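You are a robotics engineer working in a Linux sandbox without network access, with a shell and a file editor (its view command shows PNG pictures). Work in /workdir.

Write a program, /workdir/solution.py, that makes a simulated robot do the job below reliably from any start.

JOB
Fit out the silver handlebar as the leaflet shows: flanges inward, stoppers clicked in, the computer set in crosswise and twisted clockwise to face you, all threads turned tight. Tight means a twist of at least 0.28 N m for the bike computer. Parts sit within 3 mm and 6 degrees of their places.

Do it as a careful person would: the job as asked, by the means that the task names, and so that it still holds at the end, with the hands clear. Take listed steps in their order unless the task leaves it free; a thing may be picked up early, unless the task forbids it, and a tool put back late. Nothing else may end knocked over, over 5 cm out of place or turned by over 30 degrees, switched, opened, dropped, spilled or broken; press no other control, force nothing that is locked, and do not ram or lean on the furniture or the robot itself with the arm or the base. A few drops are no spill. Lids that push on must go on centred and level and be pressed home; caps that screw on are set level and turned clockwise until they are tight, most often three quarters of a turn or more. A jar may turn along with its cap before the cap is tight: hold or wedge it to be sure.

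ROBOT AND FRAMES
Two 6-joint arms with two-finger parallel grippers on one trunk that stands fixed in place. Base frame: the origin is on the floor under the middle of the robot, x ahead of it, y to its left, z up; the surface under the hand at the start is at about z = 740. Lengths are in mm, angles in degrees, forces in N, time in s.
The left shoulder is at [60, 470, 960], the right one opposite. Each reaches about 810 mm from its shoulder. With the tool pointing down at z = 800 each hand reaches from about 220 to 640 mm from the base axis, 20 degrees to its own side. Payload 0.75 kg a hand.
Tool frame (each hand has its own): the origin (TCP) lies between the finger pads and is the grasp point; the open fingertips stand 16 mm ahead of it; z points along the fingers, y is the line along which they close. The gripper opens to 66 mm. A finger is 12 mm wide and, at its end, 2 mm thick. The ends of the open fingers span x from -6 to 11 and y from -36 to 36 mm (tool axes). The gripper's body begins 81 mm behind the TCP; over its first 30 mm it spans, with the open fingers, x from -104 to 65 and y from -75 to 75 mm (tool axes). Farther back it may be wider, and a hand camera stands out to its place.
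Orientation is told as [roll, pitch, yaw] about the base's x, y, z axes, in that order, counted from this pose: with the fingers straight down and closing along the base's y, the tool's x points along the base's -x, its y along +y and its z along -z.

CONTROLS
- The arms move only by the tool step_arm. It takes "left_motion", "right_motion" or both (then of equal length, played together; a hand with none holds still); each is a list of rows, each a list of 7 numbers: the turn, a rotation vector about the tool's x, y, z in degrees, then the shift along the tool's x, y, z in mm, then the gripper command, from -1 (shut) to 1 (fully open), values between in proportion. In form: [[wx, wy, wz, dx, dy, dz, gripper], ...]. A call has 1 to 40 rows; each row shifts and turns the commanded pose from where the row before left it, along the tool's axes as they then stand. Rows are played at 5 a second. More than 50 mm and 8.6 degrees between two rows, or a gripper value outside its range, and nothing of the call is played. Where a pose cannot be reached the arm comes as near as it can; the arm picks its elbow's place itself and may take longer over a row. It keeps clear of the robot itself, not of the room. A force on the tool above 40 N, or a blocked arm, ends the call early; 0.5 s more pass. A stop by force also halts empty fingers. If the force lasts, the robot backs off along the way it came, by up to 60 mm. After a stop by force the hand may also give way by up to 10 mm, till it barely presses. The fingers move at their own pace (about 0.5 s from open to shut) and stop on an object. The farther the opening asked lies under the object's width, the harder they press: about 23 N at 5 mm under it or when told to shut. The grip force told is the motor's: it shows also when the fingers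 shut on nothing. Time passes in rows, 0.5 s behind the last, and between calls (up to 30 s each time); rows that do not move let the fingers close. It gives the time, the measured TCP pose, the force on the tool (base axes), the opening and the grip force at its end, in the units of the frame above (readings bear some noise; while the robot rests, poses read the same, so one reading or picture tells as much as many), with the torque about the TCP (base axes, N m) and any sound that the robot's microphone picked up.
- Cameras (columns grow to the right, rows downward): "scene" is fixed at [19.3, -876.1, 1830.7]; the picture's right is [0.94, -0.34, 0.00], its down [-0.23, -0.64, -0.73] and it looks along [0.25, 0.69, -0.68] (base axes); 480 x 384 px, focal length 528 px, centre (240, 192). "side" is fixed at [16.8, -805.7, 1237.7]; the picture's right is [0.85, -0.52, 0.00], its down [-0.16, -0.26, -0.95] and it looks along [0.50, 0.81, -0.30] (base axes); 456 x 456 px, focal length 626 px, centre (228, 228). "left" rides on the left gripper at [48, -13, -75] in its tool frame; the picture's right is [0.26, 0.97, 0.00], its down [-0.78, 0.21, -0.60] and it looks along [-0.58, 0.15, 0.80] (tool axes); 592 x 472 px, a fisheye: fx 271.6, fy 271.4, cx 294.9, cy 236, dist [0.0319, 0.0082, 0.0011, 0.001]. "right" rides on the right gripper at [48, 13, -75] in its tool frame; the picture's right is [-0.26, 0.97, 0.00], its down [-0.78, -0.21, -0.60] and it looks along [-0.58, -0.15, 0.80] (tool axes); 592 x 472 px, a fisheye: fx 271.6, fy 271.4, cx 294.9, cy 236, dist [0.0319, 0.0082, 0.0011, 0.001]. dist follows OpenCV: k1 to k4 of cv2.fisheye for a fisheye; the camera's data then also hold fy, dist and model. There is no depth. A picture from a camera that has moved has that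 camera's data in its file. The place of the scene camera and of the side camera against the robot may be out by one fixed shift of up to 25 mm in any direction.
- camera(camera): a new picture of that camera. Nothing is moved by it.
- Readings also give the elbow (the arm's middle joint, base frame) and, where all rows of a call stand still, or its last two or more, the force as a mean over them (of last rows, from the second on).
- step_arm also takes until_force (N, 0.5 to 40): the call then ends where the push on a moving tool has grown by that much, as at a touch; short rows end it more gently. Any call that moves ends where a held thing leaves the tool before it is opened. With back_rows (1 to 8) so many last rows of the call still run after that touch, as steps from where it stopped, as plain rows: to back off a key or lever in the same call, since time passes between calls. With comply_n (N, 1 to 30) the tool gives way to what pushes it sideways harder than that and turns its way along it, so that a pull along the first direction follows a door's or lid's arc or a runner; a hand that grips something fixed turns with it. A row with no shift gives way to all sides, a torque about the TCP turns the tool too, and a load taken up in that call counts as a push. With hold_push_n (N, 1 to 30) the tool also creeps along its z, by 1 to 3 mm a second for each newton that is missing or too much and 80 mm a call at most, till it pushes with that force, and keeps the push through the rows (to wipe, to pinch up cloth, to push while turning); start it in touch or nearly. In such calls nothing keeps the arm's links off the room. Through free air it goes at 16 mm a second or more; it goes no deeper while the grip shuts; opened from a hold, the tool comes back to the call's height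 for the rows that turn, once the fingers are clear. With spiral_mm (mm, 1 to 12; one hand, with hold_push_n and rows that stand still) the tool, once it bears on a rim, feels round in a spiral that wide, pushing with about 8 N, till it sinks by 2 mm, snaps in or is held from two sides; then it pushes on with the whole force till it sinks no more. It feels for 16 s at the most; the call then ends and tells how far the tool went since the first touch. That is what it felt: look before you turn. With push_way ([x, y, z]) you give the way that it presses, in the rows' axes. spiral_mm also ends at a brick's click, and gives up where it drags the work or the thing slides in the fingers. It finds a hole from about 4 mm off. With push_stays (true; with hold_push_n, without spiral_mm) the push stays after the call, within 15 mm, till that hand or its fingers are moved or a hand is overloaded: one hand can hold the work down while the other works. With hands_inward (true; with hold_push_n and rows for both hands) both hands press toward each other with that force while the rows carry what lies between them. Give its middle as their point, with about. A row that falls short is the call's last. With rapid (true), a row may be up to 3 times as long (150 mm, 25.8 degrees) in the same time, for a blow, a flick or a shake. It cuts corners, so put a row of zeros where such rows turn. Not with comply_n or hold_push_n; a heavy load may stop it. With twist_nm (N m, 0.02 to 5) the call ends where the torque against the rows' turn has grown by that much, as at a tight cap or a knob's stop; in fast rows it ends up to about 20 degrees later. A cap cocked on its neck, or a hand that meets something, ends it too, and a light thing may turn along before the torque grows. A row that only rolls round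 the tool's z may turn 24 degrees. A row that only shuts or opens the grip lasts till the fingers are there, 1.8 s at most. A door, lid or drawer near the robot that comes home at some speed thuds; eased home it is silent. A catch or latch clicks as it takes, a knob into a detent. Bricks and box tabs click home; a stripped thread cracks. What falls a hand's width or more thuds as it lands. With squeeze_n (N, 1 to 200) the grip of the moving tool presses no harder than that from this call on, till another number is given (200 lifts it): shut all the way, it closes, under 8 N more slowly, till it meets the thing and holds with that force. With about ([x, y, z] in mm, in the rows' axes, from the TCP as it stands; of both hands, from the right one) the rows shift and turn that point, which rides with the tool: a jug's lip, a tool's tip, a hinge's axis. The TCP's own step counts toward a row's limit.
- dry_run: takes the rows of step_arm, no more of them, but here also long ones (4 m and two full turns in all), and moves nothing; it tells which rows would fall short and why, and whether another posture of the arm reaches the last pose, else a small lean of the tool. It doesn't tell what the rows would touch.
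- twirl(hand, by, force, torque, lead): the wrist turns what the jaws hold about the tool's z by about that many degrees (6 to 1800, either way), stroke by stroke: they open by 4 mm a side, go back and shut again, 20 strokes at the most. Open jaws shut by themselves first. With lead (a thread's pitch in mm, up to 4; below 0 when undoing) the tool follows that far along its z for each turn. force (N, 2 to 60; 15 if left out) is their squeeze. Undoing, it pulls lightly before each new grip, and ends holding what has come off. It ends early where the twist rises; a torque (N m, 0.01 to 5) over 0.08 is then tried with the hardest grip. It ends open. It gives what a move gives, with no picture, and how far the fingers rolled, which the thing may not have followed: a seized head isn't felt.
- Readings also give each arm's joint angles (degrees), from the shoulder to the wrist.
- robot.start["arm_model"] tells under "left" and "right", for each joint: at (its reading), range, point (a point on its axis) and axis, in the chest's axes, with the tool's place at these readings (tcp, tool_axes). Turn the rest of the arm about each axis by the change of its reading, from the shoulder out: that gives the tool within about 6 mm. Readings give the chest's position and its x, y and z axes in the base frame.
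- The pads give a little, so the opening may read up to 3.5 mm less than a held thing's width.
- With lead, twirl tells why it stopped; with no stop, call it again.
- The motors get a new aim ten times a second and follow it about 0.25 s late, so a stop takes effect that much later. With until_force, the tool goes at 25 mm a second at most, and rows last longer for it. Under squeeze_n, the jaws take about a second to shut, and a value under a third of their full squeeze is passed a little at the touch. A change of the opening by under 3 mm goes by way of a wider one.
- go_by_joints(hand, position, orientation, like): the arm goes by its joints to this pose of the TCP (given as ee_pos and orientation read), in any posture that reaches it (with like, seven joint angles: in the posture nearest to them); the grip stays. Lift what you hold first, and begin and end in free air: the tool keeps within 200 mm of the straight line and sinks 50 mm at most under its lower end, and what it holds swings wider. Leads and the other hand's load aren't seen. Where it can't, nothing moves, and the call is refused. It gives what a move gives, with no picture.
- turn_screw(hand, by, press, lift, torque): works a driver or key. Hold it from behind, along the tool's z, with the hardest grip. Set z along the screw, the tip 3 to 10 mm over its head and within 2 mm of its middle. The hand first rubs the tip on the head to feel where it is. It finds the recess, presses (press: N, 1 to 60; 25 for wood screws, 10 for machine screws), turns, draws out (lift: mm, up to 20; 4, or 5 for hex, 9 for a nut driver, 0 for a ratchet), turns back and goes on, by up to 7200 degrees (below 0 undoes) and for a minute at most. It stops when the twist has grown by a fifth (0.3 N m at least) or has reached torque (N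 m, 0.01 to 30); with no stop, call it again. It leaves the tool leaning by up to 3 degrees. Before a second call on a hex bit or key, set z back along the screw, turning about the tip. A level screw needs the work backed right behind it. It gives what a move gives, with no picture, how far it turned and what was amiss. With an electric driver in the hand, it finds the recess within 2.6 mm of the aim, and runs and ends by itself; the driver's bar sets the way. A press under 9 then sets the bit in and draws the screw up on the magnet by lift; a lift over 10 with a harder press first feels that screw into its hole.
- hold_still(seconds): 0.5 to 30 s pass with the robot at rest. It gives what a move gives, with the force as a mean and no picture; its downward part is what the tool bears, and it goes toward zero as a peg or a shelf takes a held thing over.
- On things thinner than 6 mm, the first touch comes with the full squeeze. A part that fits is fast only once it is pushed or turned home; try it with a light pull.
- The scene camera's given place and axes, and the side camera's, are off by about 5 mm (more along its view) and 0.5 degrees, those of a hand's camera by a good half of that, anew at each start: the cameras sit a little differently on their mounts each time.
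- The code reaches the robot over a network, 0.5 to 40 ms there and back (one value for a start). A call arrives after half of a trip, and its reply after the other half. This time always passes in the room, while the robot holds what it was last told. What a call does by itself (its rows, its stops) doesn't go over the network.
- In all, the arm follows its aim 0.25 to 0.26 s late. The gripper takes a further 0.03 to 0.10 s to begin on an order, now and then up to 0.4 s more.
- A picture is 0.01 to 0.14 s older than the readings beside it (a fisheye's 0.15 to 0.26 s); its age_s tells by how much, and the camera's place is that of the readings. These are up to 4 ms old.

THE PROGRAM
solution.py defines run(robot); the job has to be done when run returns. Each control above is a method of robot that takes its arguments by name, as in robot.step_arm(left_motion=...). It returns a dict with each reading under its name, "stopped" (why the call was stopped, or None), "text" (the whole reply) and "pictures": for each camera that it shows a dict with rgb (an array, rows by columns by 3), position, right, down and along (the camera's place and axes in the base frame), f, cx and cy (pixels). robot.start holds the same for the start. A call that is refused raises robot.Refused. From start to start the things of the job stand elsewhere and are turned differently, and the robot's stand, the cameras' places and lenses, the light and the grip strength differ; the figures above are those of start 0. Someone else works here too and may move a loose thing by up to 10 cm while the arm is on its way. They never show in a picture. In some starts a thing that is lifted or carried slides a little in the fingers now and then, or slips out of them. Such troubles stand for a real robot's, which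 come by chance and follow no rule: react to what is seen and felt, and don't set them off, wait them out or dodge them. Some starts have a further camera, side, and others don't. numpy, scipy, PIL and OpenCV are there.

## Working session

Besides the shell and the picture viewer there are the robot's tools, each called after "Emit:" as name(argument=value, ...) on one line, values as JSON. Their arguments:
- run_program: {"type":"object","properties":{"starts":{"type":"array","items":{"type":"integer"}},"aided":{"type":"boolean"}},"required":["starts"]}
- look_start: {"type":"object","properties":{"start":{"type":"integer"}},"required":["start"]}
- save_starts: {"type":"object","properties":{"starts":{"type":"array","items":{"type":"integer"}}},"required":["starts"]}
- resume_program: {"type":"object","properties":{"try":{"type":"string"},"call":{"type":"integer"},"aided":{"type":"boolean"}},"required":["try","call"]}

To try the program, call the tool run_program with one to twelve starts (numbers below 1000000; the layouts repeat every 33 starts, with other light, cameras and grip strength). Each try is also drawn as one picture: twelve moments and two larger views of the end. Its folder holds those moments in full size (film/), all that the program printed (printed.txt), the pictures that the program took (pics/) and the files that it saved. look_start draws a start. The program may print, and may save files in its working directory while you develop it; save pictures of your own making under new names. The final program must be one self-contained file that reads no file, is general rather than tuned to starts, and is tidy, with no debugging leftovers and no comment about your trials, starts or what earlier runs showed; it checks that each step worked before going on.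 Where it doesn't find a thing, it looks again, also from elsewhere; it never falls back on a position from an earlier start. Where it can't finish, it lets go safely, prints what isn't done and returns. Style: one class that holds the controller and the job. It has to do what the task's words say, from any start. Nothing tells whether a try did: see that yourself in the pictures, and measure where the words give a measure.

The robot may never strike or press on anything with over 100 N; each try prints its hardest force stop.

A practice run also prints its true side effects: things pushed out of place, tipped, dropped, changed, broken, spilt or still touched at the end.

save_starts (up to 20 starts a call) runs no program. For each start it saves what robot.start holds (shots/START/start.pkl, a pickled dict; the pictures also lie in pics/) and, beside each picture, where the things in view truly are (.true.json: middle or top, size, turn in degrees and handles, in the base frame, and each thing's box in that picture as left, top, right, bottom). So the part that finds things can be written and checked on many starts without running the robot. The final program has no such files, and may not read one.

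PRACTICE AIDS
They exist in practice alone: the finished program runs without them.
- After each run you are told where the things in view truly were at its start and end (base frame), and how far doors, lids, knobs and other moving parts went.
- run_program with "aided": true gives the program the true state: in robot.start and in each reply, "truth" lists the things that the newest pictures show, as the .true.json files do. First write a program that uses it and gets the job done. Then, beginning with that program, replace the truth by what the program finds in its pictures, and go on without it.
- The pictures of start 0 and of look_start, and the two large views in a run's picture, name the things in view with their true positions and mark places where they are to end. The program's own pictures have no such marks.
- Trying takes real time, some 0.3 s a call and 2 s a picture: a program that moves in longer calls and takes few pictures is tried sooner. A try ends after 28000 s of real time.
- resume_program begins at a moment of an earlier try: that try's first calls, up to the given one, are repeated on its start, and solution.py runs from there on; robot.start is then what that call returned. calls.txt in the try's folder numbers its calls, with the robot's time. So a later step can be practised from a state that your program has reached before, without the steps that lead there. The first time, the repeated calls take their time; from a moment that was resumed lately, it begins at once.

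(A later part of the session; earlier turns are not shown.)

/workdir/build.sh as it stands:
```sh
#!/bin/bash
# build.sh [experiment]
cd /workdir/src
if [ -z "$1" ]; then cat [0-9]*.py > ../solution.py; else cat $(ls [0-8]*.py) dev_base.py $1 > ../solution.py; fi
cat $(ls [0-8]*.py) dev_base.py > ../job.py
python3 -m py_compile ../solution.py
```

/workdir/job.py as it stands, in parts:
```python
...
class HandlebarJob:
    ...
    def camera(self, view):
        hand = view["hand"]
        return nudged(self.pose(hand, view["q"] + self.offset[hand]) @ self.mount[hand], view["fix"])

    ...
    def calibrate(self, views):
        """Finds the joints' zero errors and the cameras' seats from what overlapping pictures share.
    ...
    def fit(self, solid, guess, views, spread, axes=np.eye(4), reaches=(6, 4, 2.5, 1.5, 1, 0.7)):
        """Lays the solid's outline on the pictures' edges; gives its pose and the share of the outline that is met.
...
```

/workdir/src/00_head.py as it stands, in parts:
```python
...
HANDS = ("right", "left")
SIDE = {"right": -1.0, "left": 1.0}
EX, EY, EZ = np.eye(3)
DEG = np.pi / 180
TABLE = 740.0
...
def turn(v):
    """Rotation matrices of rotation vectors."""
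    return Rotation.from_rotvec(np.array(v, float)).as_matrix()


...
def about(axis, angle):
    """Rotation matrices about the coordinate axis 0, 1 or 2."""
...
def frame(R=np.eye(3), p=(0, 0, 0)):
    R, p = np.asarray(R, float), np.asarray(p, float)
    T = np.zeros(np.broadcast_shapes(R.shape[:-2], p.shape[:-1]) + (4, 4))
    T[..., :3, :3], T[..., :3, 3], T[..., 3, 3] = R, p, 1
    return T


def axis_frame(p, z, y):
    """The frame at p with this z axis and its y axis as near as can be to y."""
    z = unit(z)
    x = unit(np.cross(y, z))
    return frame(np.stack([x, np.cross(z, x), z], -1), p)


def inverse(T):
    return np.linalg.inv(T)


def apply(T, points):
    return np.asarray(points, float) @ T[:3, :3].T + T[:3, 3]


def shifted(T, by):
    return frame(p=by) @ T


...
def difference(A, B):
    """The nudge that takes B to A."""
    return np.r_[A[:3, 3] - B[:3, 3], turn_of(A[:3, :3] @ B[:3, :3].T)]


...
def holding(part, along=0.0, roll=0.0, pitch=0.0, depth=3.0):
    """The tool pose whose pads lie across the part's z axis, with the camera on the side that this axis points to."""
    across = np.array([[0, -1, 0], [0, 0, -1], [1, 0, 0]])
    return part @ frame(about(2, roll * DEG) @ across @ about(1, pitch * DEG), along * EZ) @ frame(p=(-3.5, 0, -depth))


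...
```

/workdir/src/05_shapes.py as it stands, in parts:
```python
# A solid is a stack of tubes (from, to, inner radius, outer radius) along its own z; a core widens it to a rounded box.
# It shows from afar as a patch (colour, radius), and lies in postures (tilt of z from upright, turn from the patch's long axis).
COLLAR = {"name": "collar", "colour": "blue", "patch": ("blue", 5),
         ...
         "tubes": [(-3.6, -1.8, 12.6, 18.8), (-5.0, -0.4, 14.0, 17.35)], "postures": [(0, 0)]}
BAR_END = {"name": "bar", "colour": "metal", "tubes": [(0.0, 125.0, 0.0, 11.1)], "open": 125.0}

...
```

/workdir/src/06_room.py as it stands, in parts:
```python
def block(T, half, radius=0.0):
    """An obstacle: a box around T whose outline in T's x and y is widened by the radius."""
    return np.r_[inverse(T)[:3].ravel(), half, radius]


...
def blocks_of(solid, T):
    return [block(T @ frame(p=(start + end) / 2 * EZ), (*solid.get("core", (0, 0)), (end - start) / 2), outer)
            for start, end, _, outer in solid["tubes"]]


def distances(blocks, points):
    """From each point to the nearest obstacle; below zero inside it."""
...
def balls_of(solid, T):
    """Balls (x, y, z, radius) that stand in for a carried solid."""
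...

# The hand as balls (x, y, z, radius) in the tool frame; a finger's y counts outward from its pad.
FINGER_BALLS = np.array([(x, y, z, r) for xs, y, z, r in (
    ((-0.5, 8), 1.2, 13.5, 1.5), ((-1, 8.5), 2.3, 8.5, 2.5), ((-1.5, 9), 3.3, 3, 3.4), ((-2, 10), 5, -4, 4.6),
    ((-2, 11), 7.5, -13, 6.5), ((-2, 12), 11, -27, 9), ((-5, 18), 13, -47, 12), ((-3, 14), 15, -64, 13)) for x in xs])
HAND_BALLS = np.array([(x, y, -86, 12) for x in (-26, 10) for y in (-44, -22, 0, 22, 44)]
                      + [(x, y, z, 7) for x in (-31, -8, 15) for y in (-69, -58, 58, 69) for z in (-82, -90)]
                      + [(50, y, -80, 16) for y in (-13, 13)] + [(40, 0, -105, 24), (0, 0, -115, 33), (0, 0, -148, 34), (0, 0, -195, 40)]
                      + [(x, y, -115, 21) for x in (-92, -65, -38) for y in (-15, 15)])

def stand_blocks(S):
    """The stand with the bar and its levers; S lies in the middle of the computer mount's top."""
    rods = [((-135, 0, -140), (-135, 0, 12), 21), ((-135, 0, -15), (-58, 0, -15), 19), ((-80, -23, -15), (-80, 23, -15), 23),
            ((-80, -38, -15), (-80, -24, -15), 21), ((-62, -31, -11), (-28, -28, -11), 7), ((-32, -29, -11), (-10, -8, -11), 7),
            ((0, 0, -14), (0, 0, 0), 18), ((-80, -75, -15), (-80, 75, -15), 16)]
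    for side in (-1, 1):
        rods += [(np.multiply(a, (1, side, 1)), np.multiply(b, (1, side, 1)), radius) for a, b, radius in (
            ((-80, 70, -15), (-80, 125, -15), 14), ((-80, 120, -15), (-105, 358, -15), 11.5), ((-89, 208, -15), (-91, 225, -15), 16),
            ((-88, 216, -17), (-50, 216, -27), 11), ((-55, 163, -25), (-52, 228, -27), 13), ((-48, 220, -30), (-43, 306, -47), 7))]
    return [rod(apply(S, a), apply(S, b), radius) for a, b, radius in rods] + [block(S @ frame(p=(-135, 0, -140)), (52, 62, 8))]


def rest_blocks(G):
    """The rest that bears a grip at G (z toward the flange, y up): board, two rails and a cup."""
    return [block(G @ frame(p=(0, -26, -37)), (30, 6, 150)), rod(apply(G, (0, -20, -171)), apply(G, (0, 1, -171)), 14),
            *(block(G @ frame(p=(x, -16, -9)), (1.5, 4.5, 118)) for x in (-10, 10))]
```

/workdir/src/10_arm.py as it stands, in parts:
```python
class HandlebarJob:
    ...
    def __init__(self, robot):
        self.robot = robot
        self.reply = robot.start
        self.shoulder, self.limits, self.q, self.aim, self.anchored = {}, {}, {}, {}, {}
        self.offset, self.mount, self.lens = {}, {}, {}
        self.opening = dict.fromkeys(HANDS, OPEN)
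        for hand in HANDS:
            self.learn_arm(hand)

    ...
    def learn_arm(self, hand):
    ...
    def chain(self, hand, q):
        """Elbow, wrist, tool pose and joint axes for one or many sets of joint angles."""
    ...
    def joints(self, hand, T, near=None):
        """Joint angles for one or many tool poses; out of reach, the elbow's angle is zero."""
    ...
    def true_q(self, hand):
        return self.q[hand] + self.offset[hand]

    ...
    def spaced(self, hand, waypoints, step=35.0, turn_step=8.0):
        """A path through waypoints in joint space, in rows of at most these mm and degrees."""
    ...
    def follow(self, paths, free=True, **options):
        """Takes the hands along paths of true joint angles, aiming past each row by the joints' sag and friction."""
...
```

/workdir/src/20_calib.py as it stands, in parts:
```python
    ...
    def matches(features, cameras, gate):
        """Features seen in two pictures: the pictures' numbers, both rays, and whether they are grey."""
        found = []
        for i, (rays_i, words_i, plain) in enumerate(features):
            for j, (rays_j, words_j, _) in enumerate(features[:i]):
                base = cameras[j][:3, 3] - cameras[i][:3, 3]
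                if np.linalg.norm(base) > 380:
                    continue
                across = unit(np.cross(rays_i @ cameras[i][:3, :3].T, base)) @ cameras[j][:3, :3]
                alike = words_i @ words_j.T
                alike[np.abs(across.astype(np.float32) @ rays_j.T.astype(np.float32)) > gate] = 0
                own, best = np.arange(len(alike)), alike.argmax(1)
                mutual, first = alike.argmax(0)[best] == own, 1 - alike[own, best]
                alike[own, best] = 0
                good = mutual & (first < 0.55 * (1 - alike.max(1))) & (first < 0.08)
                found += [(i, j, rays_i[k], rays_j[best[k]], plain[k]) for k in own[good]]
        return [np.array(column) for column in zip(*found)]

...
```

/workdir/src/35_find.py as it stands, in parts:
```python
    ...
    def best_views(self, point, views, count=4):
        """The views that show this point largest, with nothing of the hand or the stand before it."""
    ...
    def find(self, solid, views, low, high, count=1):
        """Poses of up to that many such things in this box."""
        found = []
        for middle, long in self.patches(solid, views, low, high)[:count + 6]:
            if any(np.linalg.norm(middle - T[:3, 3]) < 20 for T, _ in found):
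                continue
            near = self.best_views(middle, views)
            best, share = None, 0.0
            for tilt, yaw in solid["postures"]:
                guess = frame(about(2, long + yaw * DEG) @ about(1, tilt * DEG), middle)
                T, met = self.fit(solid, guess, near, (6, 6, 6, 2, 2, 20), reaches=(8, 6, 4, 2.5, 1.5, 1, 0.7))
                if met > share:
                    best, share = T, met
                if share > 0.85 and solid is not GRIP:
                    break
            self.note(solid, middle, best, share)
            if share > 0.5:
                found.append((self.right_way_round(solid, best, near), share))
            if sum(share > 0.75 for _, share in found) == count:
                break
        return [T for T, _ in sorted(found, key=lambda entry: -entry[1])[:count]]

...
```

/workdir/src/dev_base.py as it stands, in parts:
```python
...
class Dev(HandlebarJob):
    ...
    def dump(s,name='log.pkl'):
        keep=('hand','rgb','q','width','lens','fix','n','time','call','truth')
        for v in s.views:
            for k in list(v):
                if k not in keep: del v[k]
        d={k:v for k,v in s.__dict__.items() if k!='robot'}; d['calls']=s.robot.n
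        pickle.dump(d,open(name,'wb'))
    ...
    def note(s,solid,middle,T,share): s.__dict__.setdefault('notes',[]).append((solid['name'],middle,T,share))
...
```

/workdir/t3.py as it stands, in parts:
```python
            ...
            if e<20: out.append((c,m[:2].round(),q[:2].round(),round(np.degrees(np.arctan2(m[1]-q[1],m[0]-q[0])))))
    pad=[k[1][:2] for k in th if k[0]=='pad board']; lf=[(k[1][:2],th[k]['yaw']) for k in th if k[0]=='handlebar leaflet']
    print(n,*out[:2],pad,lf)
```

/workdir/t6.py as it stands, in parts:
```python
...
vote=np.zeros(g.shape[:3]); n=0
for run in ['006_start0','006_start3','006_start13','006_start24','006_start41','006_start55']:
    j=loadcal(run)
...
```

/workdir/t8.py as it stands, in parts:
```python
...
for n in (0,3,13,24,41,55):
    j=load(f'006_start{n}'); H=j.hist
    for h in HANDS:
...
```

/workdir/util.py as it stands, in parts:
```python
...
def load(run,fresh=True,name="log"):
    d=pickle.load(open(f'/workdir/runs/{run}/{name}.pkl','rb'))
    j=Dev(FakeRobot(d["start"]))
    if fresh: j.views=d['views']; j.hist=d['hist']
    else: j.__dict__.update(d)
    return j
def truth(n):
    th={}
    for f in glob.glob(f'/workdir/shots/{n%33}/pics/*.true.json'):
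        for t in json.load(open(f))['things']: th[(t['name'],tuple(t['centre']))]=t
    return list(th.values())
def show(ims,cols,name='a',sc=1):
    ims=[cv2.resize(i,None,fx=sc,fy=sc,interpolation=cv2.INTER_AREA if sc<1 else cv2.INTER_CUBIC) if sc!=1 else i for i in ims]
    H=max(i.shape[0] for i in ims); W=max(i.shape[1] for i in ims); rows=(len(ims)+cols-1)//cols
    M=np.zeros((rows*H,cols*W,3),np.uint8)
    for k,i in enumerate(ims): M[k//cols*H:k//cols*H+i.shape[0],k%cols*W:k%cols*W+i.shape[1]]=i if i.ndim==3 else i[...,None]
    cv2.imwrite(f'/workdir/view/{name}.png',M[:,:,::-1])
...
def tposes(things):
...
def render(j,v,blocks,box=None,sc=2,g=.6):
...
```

View /workdir/view/a.png

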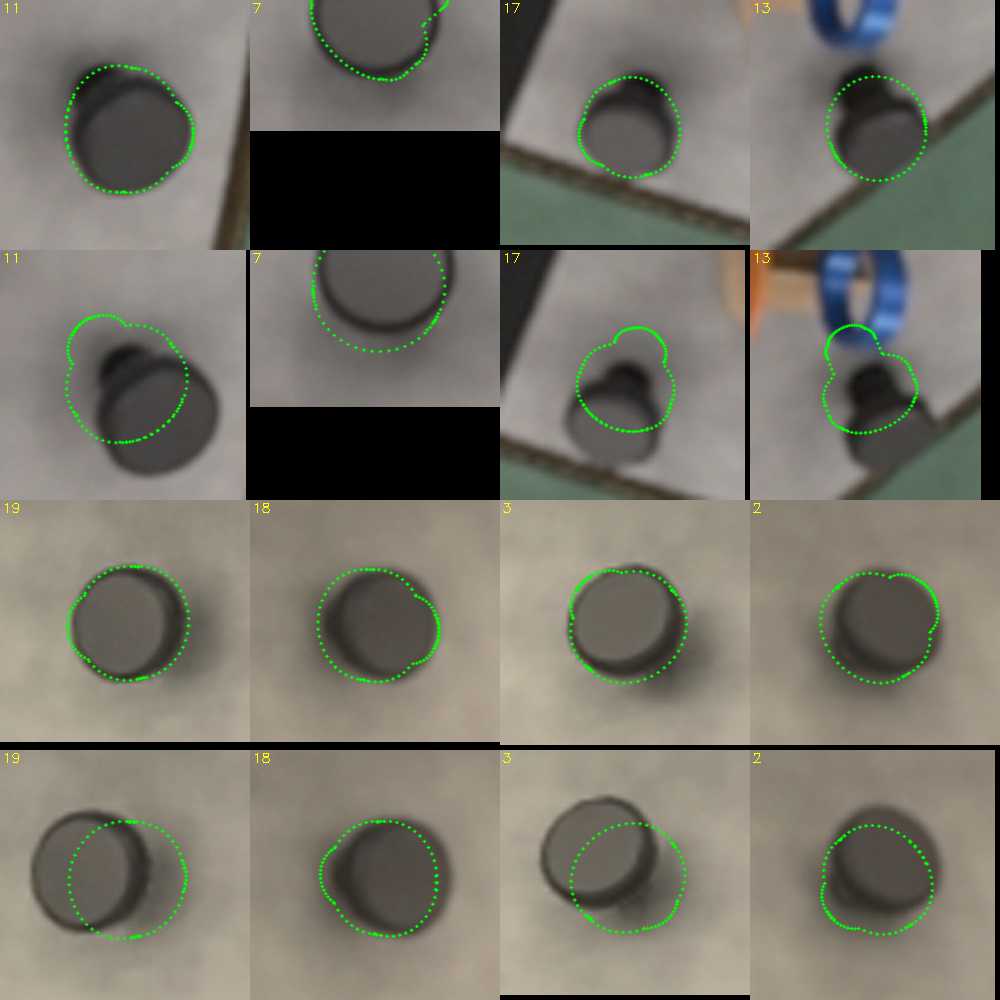

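```bash
cd /workdir; python3 - <<'E'
s=open('src/05_shapes.py').read()
a=s.index('# It shows'); b=s.index('BAR_END =')
s=s[:a]+'''# From afar it shows as a patch (colour, radius). Its postures are (tilt of z, turn from the patch's long axis, height).
COLLAR = {"name": "collar", "colour": "blue", "patch": ("blue", 5),
          "tubes": [(-4.35, 4.35, 11.8, 14.65), (-4.0, 4.0, 11.4, 14.95)],
          "postures": [(90, 90, 32), (180, 0, 4.5), (180, 0, 18)]
          + [(90, yaw, height) for yaw in (90, 55, 125, 20, 160) for height in (30, 15)]}
GRIP = {"name": "grip", "colour": "orange", "patch": ("orange", 16),
        "tubes": [(-56.8, 53.6, 11.4, 15.0), (53.6, 56.8, 11.4, 18.7)],
        "postures": [(90, yaw, height) for height in (32, 17) for yaw in (0, 180)]}
STOPPER = {"name": "stopper", "colour": "dark", "patch": ("dark", 7),
           "tubes": [(-4.9, -3.0, 0.0, 13.2), (-3.0, 3.0, 0.0, 14.7), (3.0, 19.5, 0.0, 8.5), (19.5, 22.1, 0.0, 6.8)],
           "postures": [(180, 0, 22), (180, 0, 31), (0, 0, 5)] + [(112, yaw, 14) for yaw in range(0, 360, 45)]}
COMPUTER = {"name": "computer", "colour": "white", "patch": ("display", 12),
            "tubes": [(-0.3, 0.0, 0.0, 6.5)], "core": (28.0, 16.0),
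            "postures": [(0, yaw, 18) for yaw in (0, 25, -25, 60, -60, 90)]}
MOUNT = {"name": "mount", "colour": "blue", "patch": ("blue", 12),
         "tubes": [(-3.6, -1.8, 12.6, 18.8), (-5.0, -0.4, 14.0, 17.35)], "postures": [(0, 0, 140)]}
'''+s[b:]
open('src/05_shapes.py','w').write(s)
s=open('src/35_find.py').read()
s=s.replace("for tilt, yaw in solid","for tilt, yaw, height in solid").replace("about(1, tilt * DEG), middle)","about(1, tilt * DEG), (*middle[:2], TABLE + height))")
s=s.replace('''if share > 0.85 and solid is not GRIP:''','''if share > 0.85 and (solid is not GRIP or yaw):''')
s+='''
    def locate_stand(self, views):
        """Finds the computer mount and both ends of the bar."""
        for mount in self.find(MOUNT, views, (450, -300, TABLE + 122), (800, 300, TABLE + 160), 2):
            for yaw in sorted(np.arange(-30, 30.1, 1.5), key=abs):
                S = frame(about(2, yaw * DEG), mount[:3, 3])
                fits = {}
                for hand in HANDS:
                    guess = S @ bar_end(SIDE[hand])
                    near = self.best_views(apply(guess, 30 * EZ), views)
                    fits[hand] = self.fit(BAR_END, guess, near, (6, 4, 5, 0.5, 1, 0.1), guess, (8, 6, 4, 2.5, 1.5, 1, 0.7))
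                    self.note(BAR_END, guess[:3, 3], *fits[hand])
                if min(share for _, share in fits.values()) > 0.45:
                    self.ends = {hand: T for hand, (T, _) in fits.items()}
                    across = (self.ends["left"] - self.ends["right"])[:3, 3]
                    self.stand = axis_frame(mount[:3, 3], EZ, across)
                    self.stand_blocks = stand_blocks(self.stand)
                    return True
        return False

    def locate_leaflet(self, points):
        """The leaning leaflet behind the bar as an obstacle, from matched points; without them, as near as it can stand."""
        local = apply(inverse(self.stand), points)
        local = local[(np.abs(local - (90, 0, 0)) < (170, 340, 120)).all(1)]
        best, middle, slope = 15, np.array([45.0, 0, 0]), about(1, -54 * DEG)
        for yaw in np.arange(-24, 24.1, 2) * DEG:
            R = about(2, yaw) @ about(1, -54 * DEG)
            depth = local @ R[:, 2]
            for level in np.arange(-130, -15, 4):
                flat = np.abs(depth - level) < 5
                if flat.sum() > best:
                    best, slope = flat.sum(), R
                    middle = R @ [0, np.percentile(local[flat] @ R[:, 1], (3, 97)).mean(), level]
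        return block(self.stand @ frame(slope, middle) @ frame(p=(0, 0, -30)), (230, 250, 33))
'''
open('src/35_find.py','w').write(s)
s=open('src/06_room.py').read()
s=s.replace('''def stand_blocks''','''def bar_end(side):
    """An end of the bar in the stand's frame: z points inward along it, y up."""
    return axis_frame((-105, side * 358, -15), (np.sin(6 * DEG), -side * np.cos(6 * DEG), 0), EZ)


def stand_blocks''')
s=s.replace('''# The hand as balls''','''# The table, and the robot's own platform.
ROOM = [block(frame(p=(500, 0, TABLE - 100)), (1000, 2000, 100)), block(frame(p=(-300, 0, TABLE)), (482, 2000, 103))]

# The hand as balls''')
open('src/06_room.py','w').write(s)
s=open('src/10_arm.py').read()
s=s.replace("        for hand in HANDS:\n            self.learn_arm(hand)","        self.stand, self.ends, self.stand_blocks = None, {}, ROOM\n        for hand in HANDS:\n            self.learn_arm(hand)")
open('src/10_arm.py','w').write(s)
E
./build.sh e5.py; cat > t9.py <<'E'
from util import *
M=pickle.load(open('mounts.pkl','rb')); ims=[]
for n in (0,3,13,24,41,55):
    j=load(f'006_start{n}'); t0=time.time(); cnt,pts=j.calibrate(j.views); pickle.dump(pts,open(f'pts_{n}.pkl','wb')); t0=time.time()
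    ok=j.locate_stand(j.views); print(n,cnt,M[n%33],ok,j.stand[:3,3],np.degrees(j.stand[1,0]),[round(float(x[3]),2) for x in j.notes],'t %.1f'%(time.time()-t0))
    for h in HANDS: print('   ',difference(inverse(j.stand)@j.ends[h],bar_end(SIDE[h]))*np.repeat([1,1/DEG],3))
    L=j.locate_leaflet(pts); T=inverse(np.vstack([L[:12].reshape(3,4),[0,0,0,1]])); print('  leaflet',apply(T,[0,0,30]),np.degrees(np.arctan2(T[1,1],T[0,1]))-180,[(t['centre'],t['yaw']) for t in truth(n) if 'handlebar l' in t['name']])
    S=j.stand; tp=tposes(truth(n))
    for so,c in ((COLLAR,4),(GRIP,2),(STOPPER,2),(COMPUTER,1)):
        j.notes=[]; t0=time.time(); F=j.find(so,j.views,(195,S[1,3]-500,748),(640,S[1,3]+500,782),c)
        out=[]
        for T in F:
            U=min((U for nm,s,U in tp if s is so),key=lambda U:np.linalg.norm(U[:3,3]-T[:3,3])); k=0 if so is COMPUTER else 2
            out.append('%d°'%(np.degrees(np.arccos(np.clip(T[:3,k]@U[:3,k],-1,1)))))
        print('  ',so['name'],*out,'|',*['%.2f'%x[3] for x in j.notes],'t %.1f'%(time.time()-t0),end='')
    print()
    ims.append(render(j,j.views[4],[L]+j.stand_blocks,sc=1))
show(ims,3)
E
python3 t9.py
```

```text
0 4014 (670, 85) True [664.4   80.56 882.1 ] -0.09906825170922978 [0.83, 0.04, 0.88, 0.79] t 2.0
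    [ 0.34  2.98 -1.97 -0.16  0.02 -0.01]
    [ 0.34  1.56 -0.53  0.08  0.01  0.06]
  leaflet [699.84 155.48 852.71] -86.09906830106893 []
   collar 0° 178° 1° 179° | 0.93 0.92 0.97 0.82 t 2.4   grip 3° 4° | 0.91 0.90 t 2.0   stopper 0° 0° | 0.99 0.94 t 2.5   computer 0° | 0.98 t 1.5
3 3057 (620, 85) True [616.57  96.03 884.83] 0.9693697591984369 [0.86, 0.8, 0.9] t 1.5
    [ 2.55 -2.71 -3.61 -0.2   0.02 -0.23]
    [ 2.55  1.02 -3.52 -0.26 -0.03 -0.22]
  leaflet [636.25 116.37 867.2 ] -75.03058398907392 []
   collar 2° 178° 175° 0° | 0.91 0.83 0.95 0.87 t 2.4   grip 4° 179° | 0.91 0.92 t 1.7   stopper 0° 67° | 0.89 0.98 t 3.0   computer 0° | 0.98 t 1.6
13 2495 (570, -115) True [ 566.1  -114.28  880.84] 0.18349711693261136 [0.92, 0.91, 0.9] t 1.5
    [ 1.62  0.46 -2.33  0.   -0.   -0.06]
    [ 1.62 -0.95 -0.92  0.1   0.01  0.01]
  leaflet [620.12 -95.31 842.05] -91.81650256938477 []
   collar 1° 179° 1° 178° | 0.88 0.84 0.86 0.83 t 3.3   grip 4° 4° | 0.91 0.90 t 1.6   stopper 0° 0° | 0.98 0.99 t 2.1   computer 0° | 1.00 t 1.6
24 3320 (570, -115) True [ 569.63 -120.35  881.43] -0.6224301787002237 [0.92, 0.89, 0.94] t 1.5
    [ 0.72  0.97 -0.59  0.21 -0.02  0.04]
    [ 0.72 -1.44 -1.02  0.08  0.01  0.22]
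  leaflet [ 594.68 -191.92  859.1 ] -94.62244242200373 [([630.0, -193.0, 873.0], -96.0)]
   collar 1° 178° 1° 0° | 0.91 0.88 0.80 0.81 t 3.4   grip 3° 3° | 0.96 0.91 t 1.8   stopper 0° 1° | 0.98 0.99 t 2.2   computer 0° | 0.99 t 1.5
41 2803 (620, -65) True [626.18 -62.7  882.64] 0.16015441455214016 [0.89, 0.16, 0.92, 0.73] t 1.5
    [ 0.97 -0.54 -1.36 -0.12  0.01 -0.15]
    [ 0.97 -2.09 -0.94 -0.02 -0.   -0.08]
  leaflet [656.84 -88.69 867.36] -71.83984537687547 [([680.0, -86.0, 873.0], -74.0)]
   collar 179° 1° 1° 178° | 0.91 0.80 0.89 0.88 t 2.3   grip 4° 4° | 0.90 0.97 t 1.7   stopper 0° 0° | 1.00 0.99 t 2.2   computer 0° | 0.99 t 1.4/workdir/job.py:484: RuntimeWarning: invalid value encountered in divide
  miss = (across_a * b).sum(1) / np.sqrt((across_a ** 2).sum(1) + (across_b ** 2).sum(1))
numpy/linalg/_linalg.py:2431: RuntimeWarning: invalid value encountered in det
  r = _umath_linalg.det(a, signature=signature)
Traceback (most recent call last):
  File "/workdir/t9.py", line 4, in <module>
    j=load(f'006_start{n}'); t0=time.time(); cnt,pts=j.calibrate(j.views); pickle.dump(pts,open(f'pts_{n}.pkl','wb')); t0=time.time()
                                                     ~~~~~~~~~~~^^^^^^^^^
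  File "/workdir/job.py", line 536, in calibrate
    x, errors, meet = adjust(x, found, np.zeros(len(found[0])), np.geomspace(0.1, 0.002, 10))
                      ~~~~~~^^^^^^^^^^^^^^^^^^^^^^^^^^^^^^^^^^^^^^^^^^^^^^^^^^^^^^^^^^^^^^^^^
  File "/workdir/job.py", line 517, in adjust
    chain[:, k] = np.concatenate([difference(m, c) for m, c in zip(moved, C)]) / 1e-5
                                  ~~~~~~~~~~^^^^^^
  File "/workdir/job.py", line 75, in difference
    return np.r_[A[:3, 3] - B[:3, 3], turn_of(A[:3, :3] @ B[:3, :3].T)]
                                      ~~~~~~~^^^^^^^^^^^^^^^^^^^^^^^^^
  File "/workdir/job.py", line 27, in turn_of
    return Rotation.from_matrix(np.array(R, float)).as_rotvec()
           ~~~~~~~~~~~~~~~~~~~~^^^^^^^^^^^^^^^^^^^^
  File "scipy/spatial/transform/_rotation.pyx", line 1159, in scipy.spatial.transform._rotation.Rotation.from_matrix
numpy.linalg.LinAlgError: SVD did not converge
```

View /workdir/view/a.png

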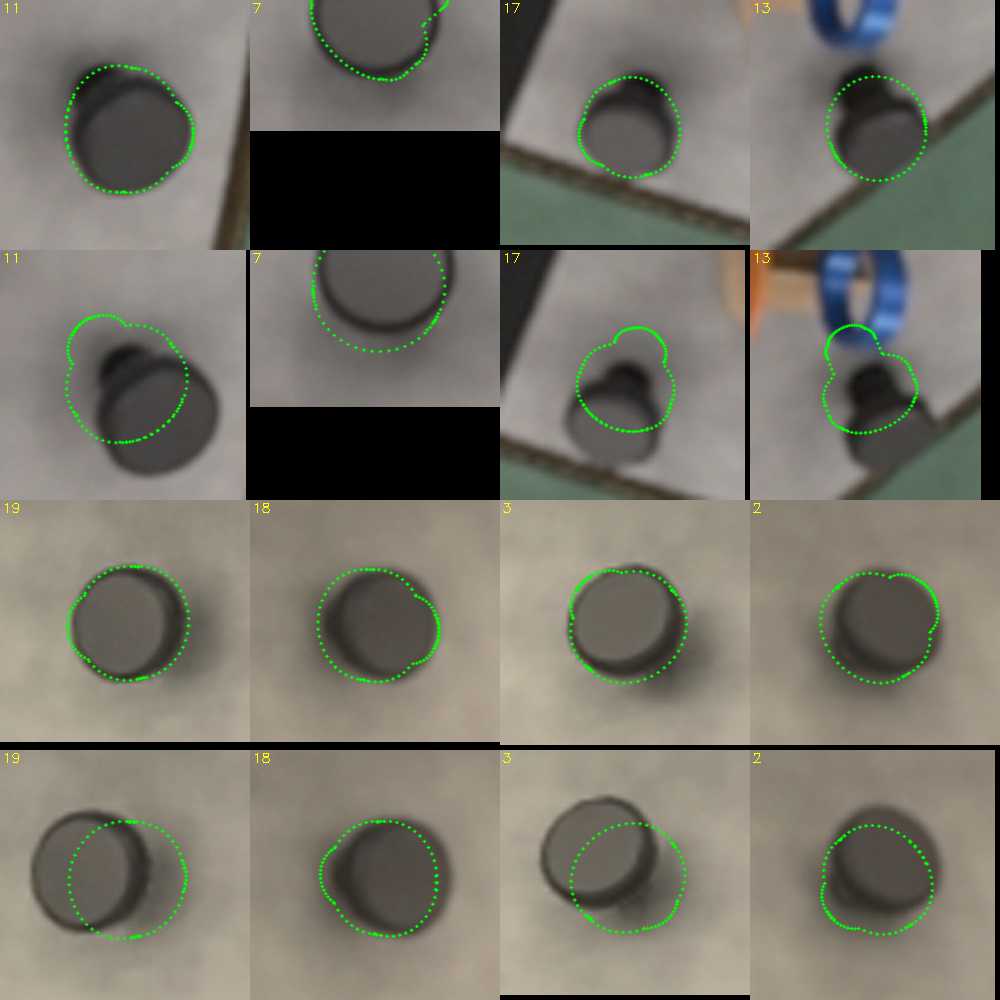

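```bash
cd /workdir; python3 - <<'E'
s=open('src/20_calib.py').read()
s=s.replace("if np.linalg.norm(base) > 380:","if not 15 < np.linalg.norm(base) < 380:")
open('src/20_calib.py','w').write(s)
s=open('src/06_room.py').read()
s=s.replace("axis_frame((-105, side * 358, -15)","axis_frame((-104, side * 358, -16.3)")
open('src/06_room.py','w').write(s)
from util import *
j=load('006_start55'); print(len(j.views),[np.round(j.camera(v)[:3,3]) for v in j.views][-6:])
E
cat runs/006_start55/printed.txt | cut -c1-200 | head; sed -i 's/for n in (0,3,13,24,41,55)/for n in (41,55)/' t9.py; ./build.sh e5.py; python3 t9.py
```

```text
37 [array([ 259.,  192., 1126.]), array([ 259.,  192., 1127.]), array([ 259.,  192., 1128.]), array([ 259.,  192., 1128.]), array([ 259.,  192., 1129.]), array([ 259.,  192., 1129.])]
/workdir/runs/006_start55 True 2
66 66.0 65.9 0.1
48 48.1 48.1 0.1
30 30.0 29.9 0.0
15 15.2 15.0 0.1
0 0.0 0.1 22.3
41 2428 (620, -65) True [625.13 -63.21 882.03] 0.1790429783741905 [0.88, 0.16, 0.91, 0.73] t 2.0
    [-0.23 -0.29  0.12 -0.14  0.01 -0.15]
    [-0.23 -2.24  0.37 -0.05 -0.   -0.13]
  leaflet [655.83 -89.27 866.74] -71.8209567302172 [([680.0, -86.0, 873.0], -74.0)]
   collar 179° 1° 1° 178° | 0.90 0.80 0.90 0.88 t 2.4   grip 4° 4° | 0.90 0.97 t 2.0   stopper 0° 0° | 1.00 0.99 t 2.3   computer 0° | 0.99 t 1.4
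55 2253 (670, -115) True [ 672.81 -116.88  881.15] -0.03394910895571406 [0.82, 0.04, 0.89, 0.7] t 1.6
    [-1.86 -0.35 -0.02 -0.06  0.01 -0.19]
    [-1.86  0.6   0.94  0.07  0.01  0.13]
  leaflet [ 708.03 -214.49  868.22] -80.03394911093241 []
   collar 1° 179° 179° 1° | 0.87 0.85 0.95 0.88 t 1.8   grip 4° 4° | 0.94 0.88 t 1.7   stopper 0° 0° | 0.98 1.00 t 2.1   computer 0° | 1.00 t 1.4
```

```bash
cd /workdir; python3 - <<'E'
s=open('src/05_shapes.py').read()
s=s.replace('''"tubes": [(-0.3, 0.0, 0.0, 6.5)], "core": (28.0, 16.0),''','''"tubes": [(-0.3, 0.0, 0.0, 6.5)], "core": (28.0, 16.0), "body": [(-17.0, 2.0, 0.0, 7.0)],''')
open('src/05_shapes.py','w').write(s)
s=open('src/06_room.py').read()
s=s.replace('''for start, end, _, outer in solid["tubes"]''','''for start, end, _, outer in solid.get("body", solid["tubes"])''')
open('src/06_room.py','w').write(s)
s=open('src/10_arm.py').read()
s=s.replace("self.stand, self.ends, self.stand_blocks = None, {}, ROOM\n","self.stand, self.ends, self.stand_blocks = None, {}, ROOM\n        self.fixtures, self.parts, self.held = list(ROOM), [], dict.fromkeys(HANDS)\n")
open('src/10_arm.py','w').write(s)
E
cat > src/40_plan.py <<'E'

    # ------------------------------------------------------------------ planning

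    def obstacles(self, skip=None):
        lying = [part for part in self.parts if part is not skip and part["pose"] is not None]
        return self.fixtures + [b for part in lying for b in blocks_of(part["solid"], part["pose"])]

    def leeway(self, hand, q):
        """By how many degrees the arm stays clear of its limits and of a straight elbow or wrist."""
        motors = q - self.offset[hand]
        room = np.minimum(motors - self.limits[hand][0], self.limits[hand][1] - motors).min(-1) - 4 * DEG
        return np.min([room, q[..., 2] - 13 * DEG, q[..., 4] - 15 * DEG, 140 * DEG - np.abs(q[..., 3])], axis=0) / DEG

    def gaps(self, hand, q, width, blocks, load=None):
        """For sets of joint angles: the room left round the fingertips with their load, and round the rest of the arm."""
        elbow, wrist, T, _ = self.chain(hand, q)
        fingers = np.vstack([(FINGER_BALLS + [0, width / 2, 0, 0]) * [1, side, 1, 1] for side in (-1, 1)])
        front = fingers[:, 2] > -20
        tips = fingers[front] if load is None else np.vstack([fingers[front], load])
        balls = np.vstack([tips, fingers[~front], HAND_BALLS])
        points = balls[:, :3] @ np.swapaxes(T[..., :3, :3], -1, -2) + T[..., None, :3, 3]
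        forearm = wrist[..., None, :] + np.linspace(0.15, 1, 6)[:, None] * (elbow - wrist)[..., None, :]
        room = distances(blocks, np.concatenate([points, forearm], -2)) - np.r_[balls[:, 3], np.full(6, 38)]
        return room[..., :len(tips)].min(-1), room[..., len(tips):].min(-1)

    def load(self, hand):
        part = self.held[hand]
        return None if part is None else balls_of(part["solid"], part["in_hand"])

    def width(self, hand):
        return max(self.opening[hand], self.reply[hand + "_width"])

    def route(self, hand, goal):
        """A joint path to the goal that keeps clear of everything known, slower where it is tight; or None."""
        start, blocks = self.true_q(hand), self.obstacles()

        def room(q):
            return np.minimum(*self.gaps(hand, q, self.width(hand), blocks, self.load(hand)))

        ends = self.pose(hand, np.array([start, goal]))
        ends_room = room(np.array([start, goal]))

        def passable(a, b):
            q = np.array([a] + self.spaced(hand, [a, b], 14, 5))
            away = np.linalg.norm(self.pose(hand, q)[:, None, :3, 3] - ends[:, :3, 3], axis=-1)
            return (room(q) > np.minimum(25, (ends_room - 1.5 + 0.15 * away).min(1))).all()

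        nodes, way = np.array([start, goal]), [0, 1]
        if not passable(start, goal):
            chance = np.random.default_rng(0)
            vias = [shifted(T, by) for T in ends for d in (25, 60, 120, 200) for by in (d * EZ, -d * T[:3, 2], d * (EZ - EX) / 1.4, -d * EX)]
            for share in chance.uniform(-0.1, 1.1, 60):
                T = self.pose(hand, start + share * (goal - start))
                vias.append(frame(turn(chance.normal(0, 0.15, 3)) @ T[:3, :3], (*(T[:2, 3] + chance.normal((-30, 0), 50)), chance.uniform(880, 1060))))
            vias = self.joints(hand, np.array(vias))
            nodes = np.vstack([nodes, vias[(self.leeway(hand, vias) > 0) & (room(vias) > min(25, ends_room.min()))]])
            cost = np.linalg.norm((nodes[:, None] - nodes) * [5, 5, 4, 1.5, 2, 1], axis=-1) + 0.3
            passed = set()
            while True:
                length, before = dijkstra(cost, indices=1, return_predecessors=True)
                if np.isinf(length[0]):
                    return None
                way = [0]
                while way[-1] != 1:
                    way.append(before[way[-1]])
                for i, j in zip(way[:-1], way[1:]):
                    if (i, j) not in passed and not passable(nodes[i], nodes[j]):
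                        cost[i, j] = cost[j, i] = np.inf
                        break
                    passed.add((i, j))
                else:
                    break
        path = np.array([start] + self.spaced(hand, nodes[way], 5, 1.1))
        rows = np.r_[0, np.cumsum(1 / np.clip(room(path[1:]) / 7, 2, 6.5))]
        at = np.linspace(0, rows[-1], int(np.ceil(rows[-1])) + 1)[1:]
        return np.stack([np.interp(at, rows, angles) for angles in path.T], -1)

    def travel(self, hand, T):
        """Takes the tool to T through free air."""
        goal = self.joints(hand, T)
        path = self.route(hand, goal) if self.leeway(hand, goal) > -2 else None
        if path is None:
            raise RuntimeError(f"the {hand} hand finds no free way")
        if self.follow({hand: path}):
            raise RuntimeError(f"the {hand} hand was stopped on its way")

    @staticmethod
    def approach(T, distances_off):
        """Tool poses that lie back from T along the fingers."""
        return T[..., None, :, :] @ frame(p=-np.array(distances_off)[:, None] * EZ)

    def best_grasp(self, hand, part, grasps, costs):
        """Of these tool poses, the one that takes the part with most room: its cost, its number and the opening for it."""
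        q = self.joints(hand, self.approach(grasps, (0, 12, 28, 48, 70)))
        leeway = self.leeway(hand, q).min(1)
        usable = np.flatnonzero((leeway > 0) & (grasps[:, 2, 2] < -0.25))
        blocks, across = self.obstacles(part), 46 if part["solid"] is COMPUTER else 30
        options = []
        if len(usable):
            shut = self.gaps(hand, q[usable, 0], across - 2, blocks)[0]
            for slack, price in ((16, 0), (9, 2)):
                tips, body = (gap.min(1) for gap in self.gaps(hand, q[usable], across + slack, blocks))
                tips = np.minimum(tips, shut)
                cost = (costs[usable] + price + 0.6 * np.maximum(4 - tips, 0) ** 2 + (np.maximum(20 - body, 0) / 4) ** 2
                        + (np.maximum(20 - leeway[usable], 0) / 10) ** 2)
                options += [(cost[k], usable[k], across + slack, tips[k], body[k]) for k in np.flatnonzero((tips > -1) & (body > 2))]
        return min(options, default=None)

    def threading(self, hand, in_hand, stations):
        """The best way for this hand to carry a part, held like that, along the bar: its cost and its tool pose at the bar's end."""
        rolls = np.arange(-60, 61, 5.0)
        upright = inverse(axis_frame(in_hand[:3, 3], in_hand[:3, 2], -EZ))
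        at_end = self.ends[hand] @ frame(about(2, rolls * DEG)) @ upright
        q = self.joints(hand, frame(p=np.outer(stations, self.ends[hand][:3, 2])) @ at_end[:, None])
        body, leeway = self.gaps(hand, q, 44, self.fixtures)[1].min(1), self.leeway(hand, q).min(1)
        cost = (rolls / 30) ** 2 + (np.maximum(16 - body, 0) / 4) ** 2 + (np.maximum(30 - leeway, 0) / 10) ** 2
        cost[(body < 2) | (leeway < 0)] = np.inf
        return cost.min(), at_end[cost.argmin()]

    @staticmethod
    def holds(solid):
        """Ways to hold a round part, as (along, pitch, depth, cost); best with no finger ahead of the face that it is seated on."""
        if solid is GRIP:
            return [(along, pitch, depth, ((along - 15) / 25) ** 2 + (pitch / 25) ** 2 + (depth - 3) / 4)
                    for along in (-25, 0, 20) for pitch in (-20, 0, 20, 40) for depth in (3, 7, 10)]
        face, best = (4.4, 12) if solid is COLLAR else (4.3, 45)
        ways = []
        for pitch in (-45, -20, 0, 12, 28, 45, 60):
            for depth in (3, 7, 10):
                sin, cos = np.sin(pitch * DEG), np.cos(pitch * DEG)
                flush = face - max(6 * cos + (15 - depth) * sin, (11.5 - 0.24 * depth) * cos - 8 * sin)
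                price = ((pitch - best) / 25) ** 2 + abs(depth - (3 if pitch < 20 and pitch > -10 else 7)) / 4
                ways += [(max(flush, -6), pitch, depth, price + max(-6 - flush, 0)), (0, pitch, depth, price + 6)]
        return ways

    def plan_round(self, hand, part, seat):
        """How to take a round part so that it can be put on the bar at that seat: cost, tool pose, opening and the part's pose."""
        solid = part["solid"]
        rolls = np.arange(0, 360, 5.0)
        poses, grasps, costs = [], [], []
        for along, pitch, depth, price in self.holds(solid):
            in_hand = inverse(holding(np.eye(4), along, 0, pitch, depth))
            price += self.threading(hand, in_hand, np.linspace(-solid["tubes"][-1][1] - 25, seat, 4))[0]
            for pose in [part["pose"], part["pose"] @ frame(about(1, np.pi))][:1 + (solid is COLLAR)] if price < np.inf else ():
                T = pose @ frame(about(2, rolls * DEG)) @ inverse(in_hand)
                poses += [pose] * len(rolls)
                grasps += list(T)
                costs += list(price + 8 * T[:, 2, 1] ** 2 + 1.5 * np.maximum(T[:, 1, 0] * SIDE[hand], 0))
        best = self.best_grasp(hand, part, np.array(grasps), np.array(costs)) if grasps else None
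        return best and (best[0], grasps[best[1]], best[2], poses[best[1]], best[3:])
E
./build.sh e5.py; cat >> util.py <<'E'
def world(n):
    j=load('006_start13'); M=pickle.load(open('/workdir/mounts.pkl','rb'))[n]; th=truth(n)
    j.stand=frame(p=[*M,881]); j.stand_blocks=stand_blocks(j.stand); j.ends={h:j.stand@bar_end(SIDE[h]) for h in HANDS}
    lf=[t for t in th if t['name']=='handlebar leaflet']
    c,y=(np.array(lf[0]['centre'])-[20,0,0],lf[0]['yaw']+90) if lf else (np.array([M[0]+30,M[1],873]),0)
    j.fixtures=ROOM+j.stand_blocks+[block(frame(about(2,y*DEG)@about(1,-54*DEG),c)@frame(p=(0,0,-30)),(230,250,33))]
    rests=[t for t in th if 'grip rest' in t['name']]
    for nm,so,T in tposes(th):
        if abs(T[1,3]-M[1])>500: continue
        if so in (GRIP,COLLAR):
            r=min(rests,key=lambda r:abs(np.cross([np.cos(r['yaw']*DEG),np.sin(r['yaw']*DEG),0],T[:3,3]-r['centre'])[2])+.3*np.linalg.norm(T[:3,3]-r['centre']))
            T=axis_frame(T[:3,3],-np.array([np.cos(r['yaw']*DEG),np.sin(r['yaw']*DEG),0]),EZ)
            if so is GRIP: j.fixtures+=rest_blocks(T)
        if so is COMPUTER: T=shifted(T,[0,0,-2])
        if so is STOPPER and T[2,3]<761.5: T=frame(about(2,-51*DEG-np.pi/2)@about(1,112*DEG),T[:3,3]-[0,0,7])
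        j.parts.append({'solid':so,'pose':T})
    return j
E
cat > t9.py <<'E'
from util import *
for n in range(33):
    j=world(n); t0=time.time(); out=[]
    by=lambda so: sorted([p for p in j.parts if p['solid'] is so],key=lambda p:p['pose'][1,3])
    C,G,S=by(COLLAR),by(GRIP),by(STOPPER)
    if (len(C),len(G),len(S))!=(4,2,2): print(n,'incomplete',len(C),len(G),len(S)); continue
    for h,k in (('right',0),('left',1)):
        for part,seat in ((C[2*k+1],128.7),(G[k],67.5),(C[2*k],6),(S[k],-3)):
            r=j.plan_round(h,part,seat)
            if r is None: out.append('NONE')
            else:
                c,T,o,P,g=r; I=inverse(T)@P
                out.append('%.0f:r%d,p%d,t%.0f,b%.0f'%(c,np.degrees(np.arcsin(abs(T[2,1]))),np.degrees(np.arcsin(I[2,2])),*np.minimum(g,99)))
            part['pose']=None
    print(n,*out,'%.0fs'%(time.time()-t0))
E
python3 t9.py
```

```text
Still running in the background as job /tmp/bash_jobs.1000/b320d65dbb55 (pid 3298).
```

```bash
cat /tmp/bash_jobs.1000/b320d65dbb55/stdout /tmp/bash_jobs.1000/b320d65dbb55/stderr; top -bn1 | head -12
```

```text
top - 17:53:34 up  2:03,  0 users,  load average: 1.04, 0.99, 0.71
Tasks: 75 total, 2 running, 73 sleep, 0 d-sleep, 0 stopped, 0 zombie
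%Cpu(s):  4.9 us, 46.3 sy,  0.0 ni, 48.8 id,  0.0 wa,  0.0 hi,  0.0 si,  0.0 st 
MiB Mem :   3987.2 total,   3232.6 free,    763.3 used,    209.9 buff/cache     
MiB Swap:      0.0 total,      0.0 free,      0.0 used.   3223.9 avail Mem 

  PID USER      PR  NI    VIRT    RES    SHR S  %CPU  %MEM     TIME+ COMMAND
 3310 agent     20   0  855052 526352  48056 R  99.0  12.9   9:46.79 python3.13
    1 root      10 -10   62344  11416   9176 S   0.0   0.3   0:21.74 process_a+
    2 root      20   0       0      0      0 S   0.0   0.0   0:00.00 kthreadd
    3 root      20   0       0      0      0 S   0.0   0.0   0:00.00 pool_work+
    4 root       0 -20       0      0      0 I   0.0   0.0   0:00.00 kworker/R+
```

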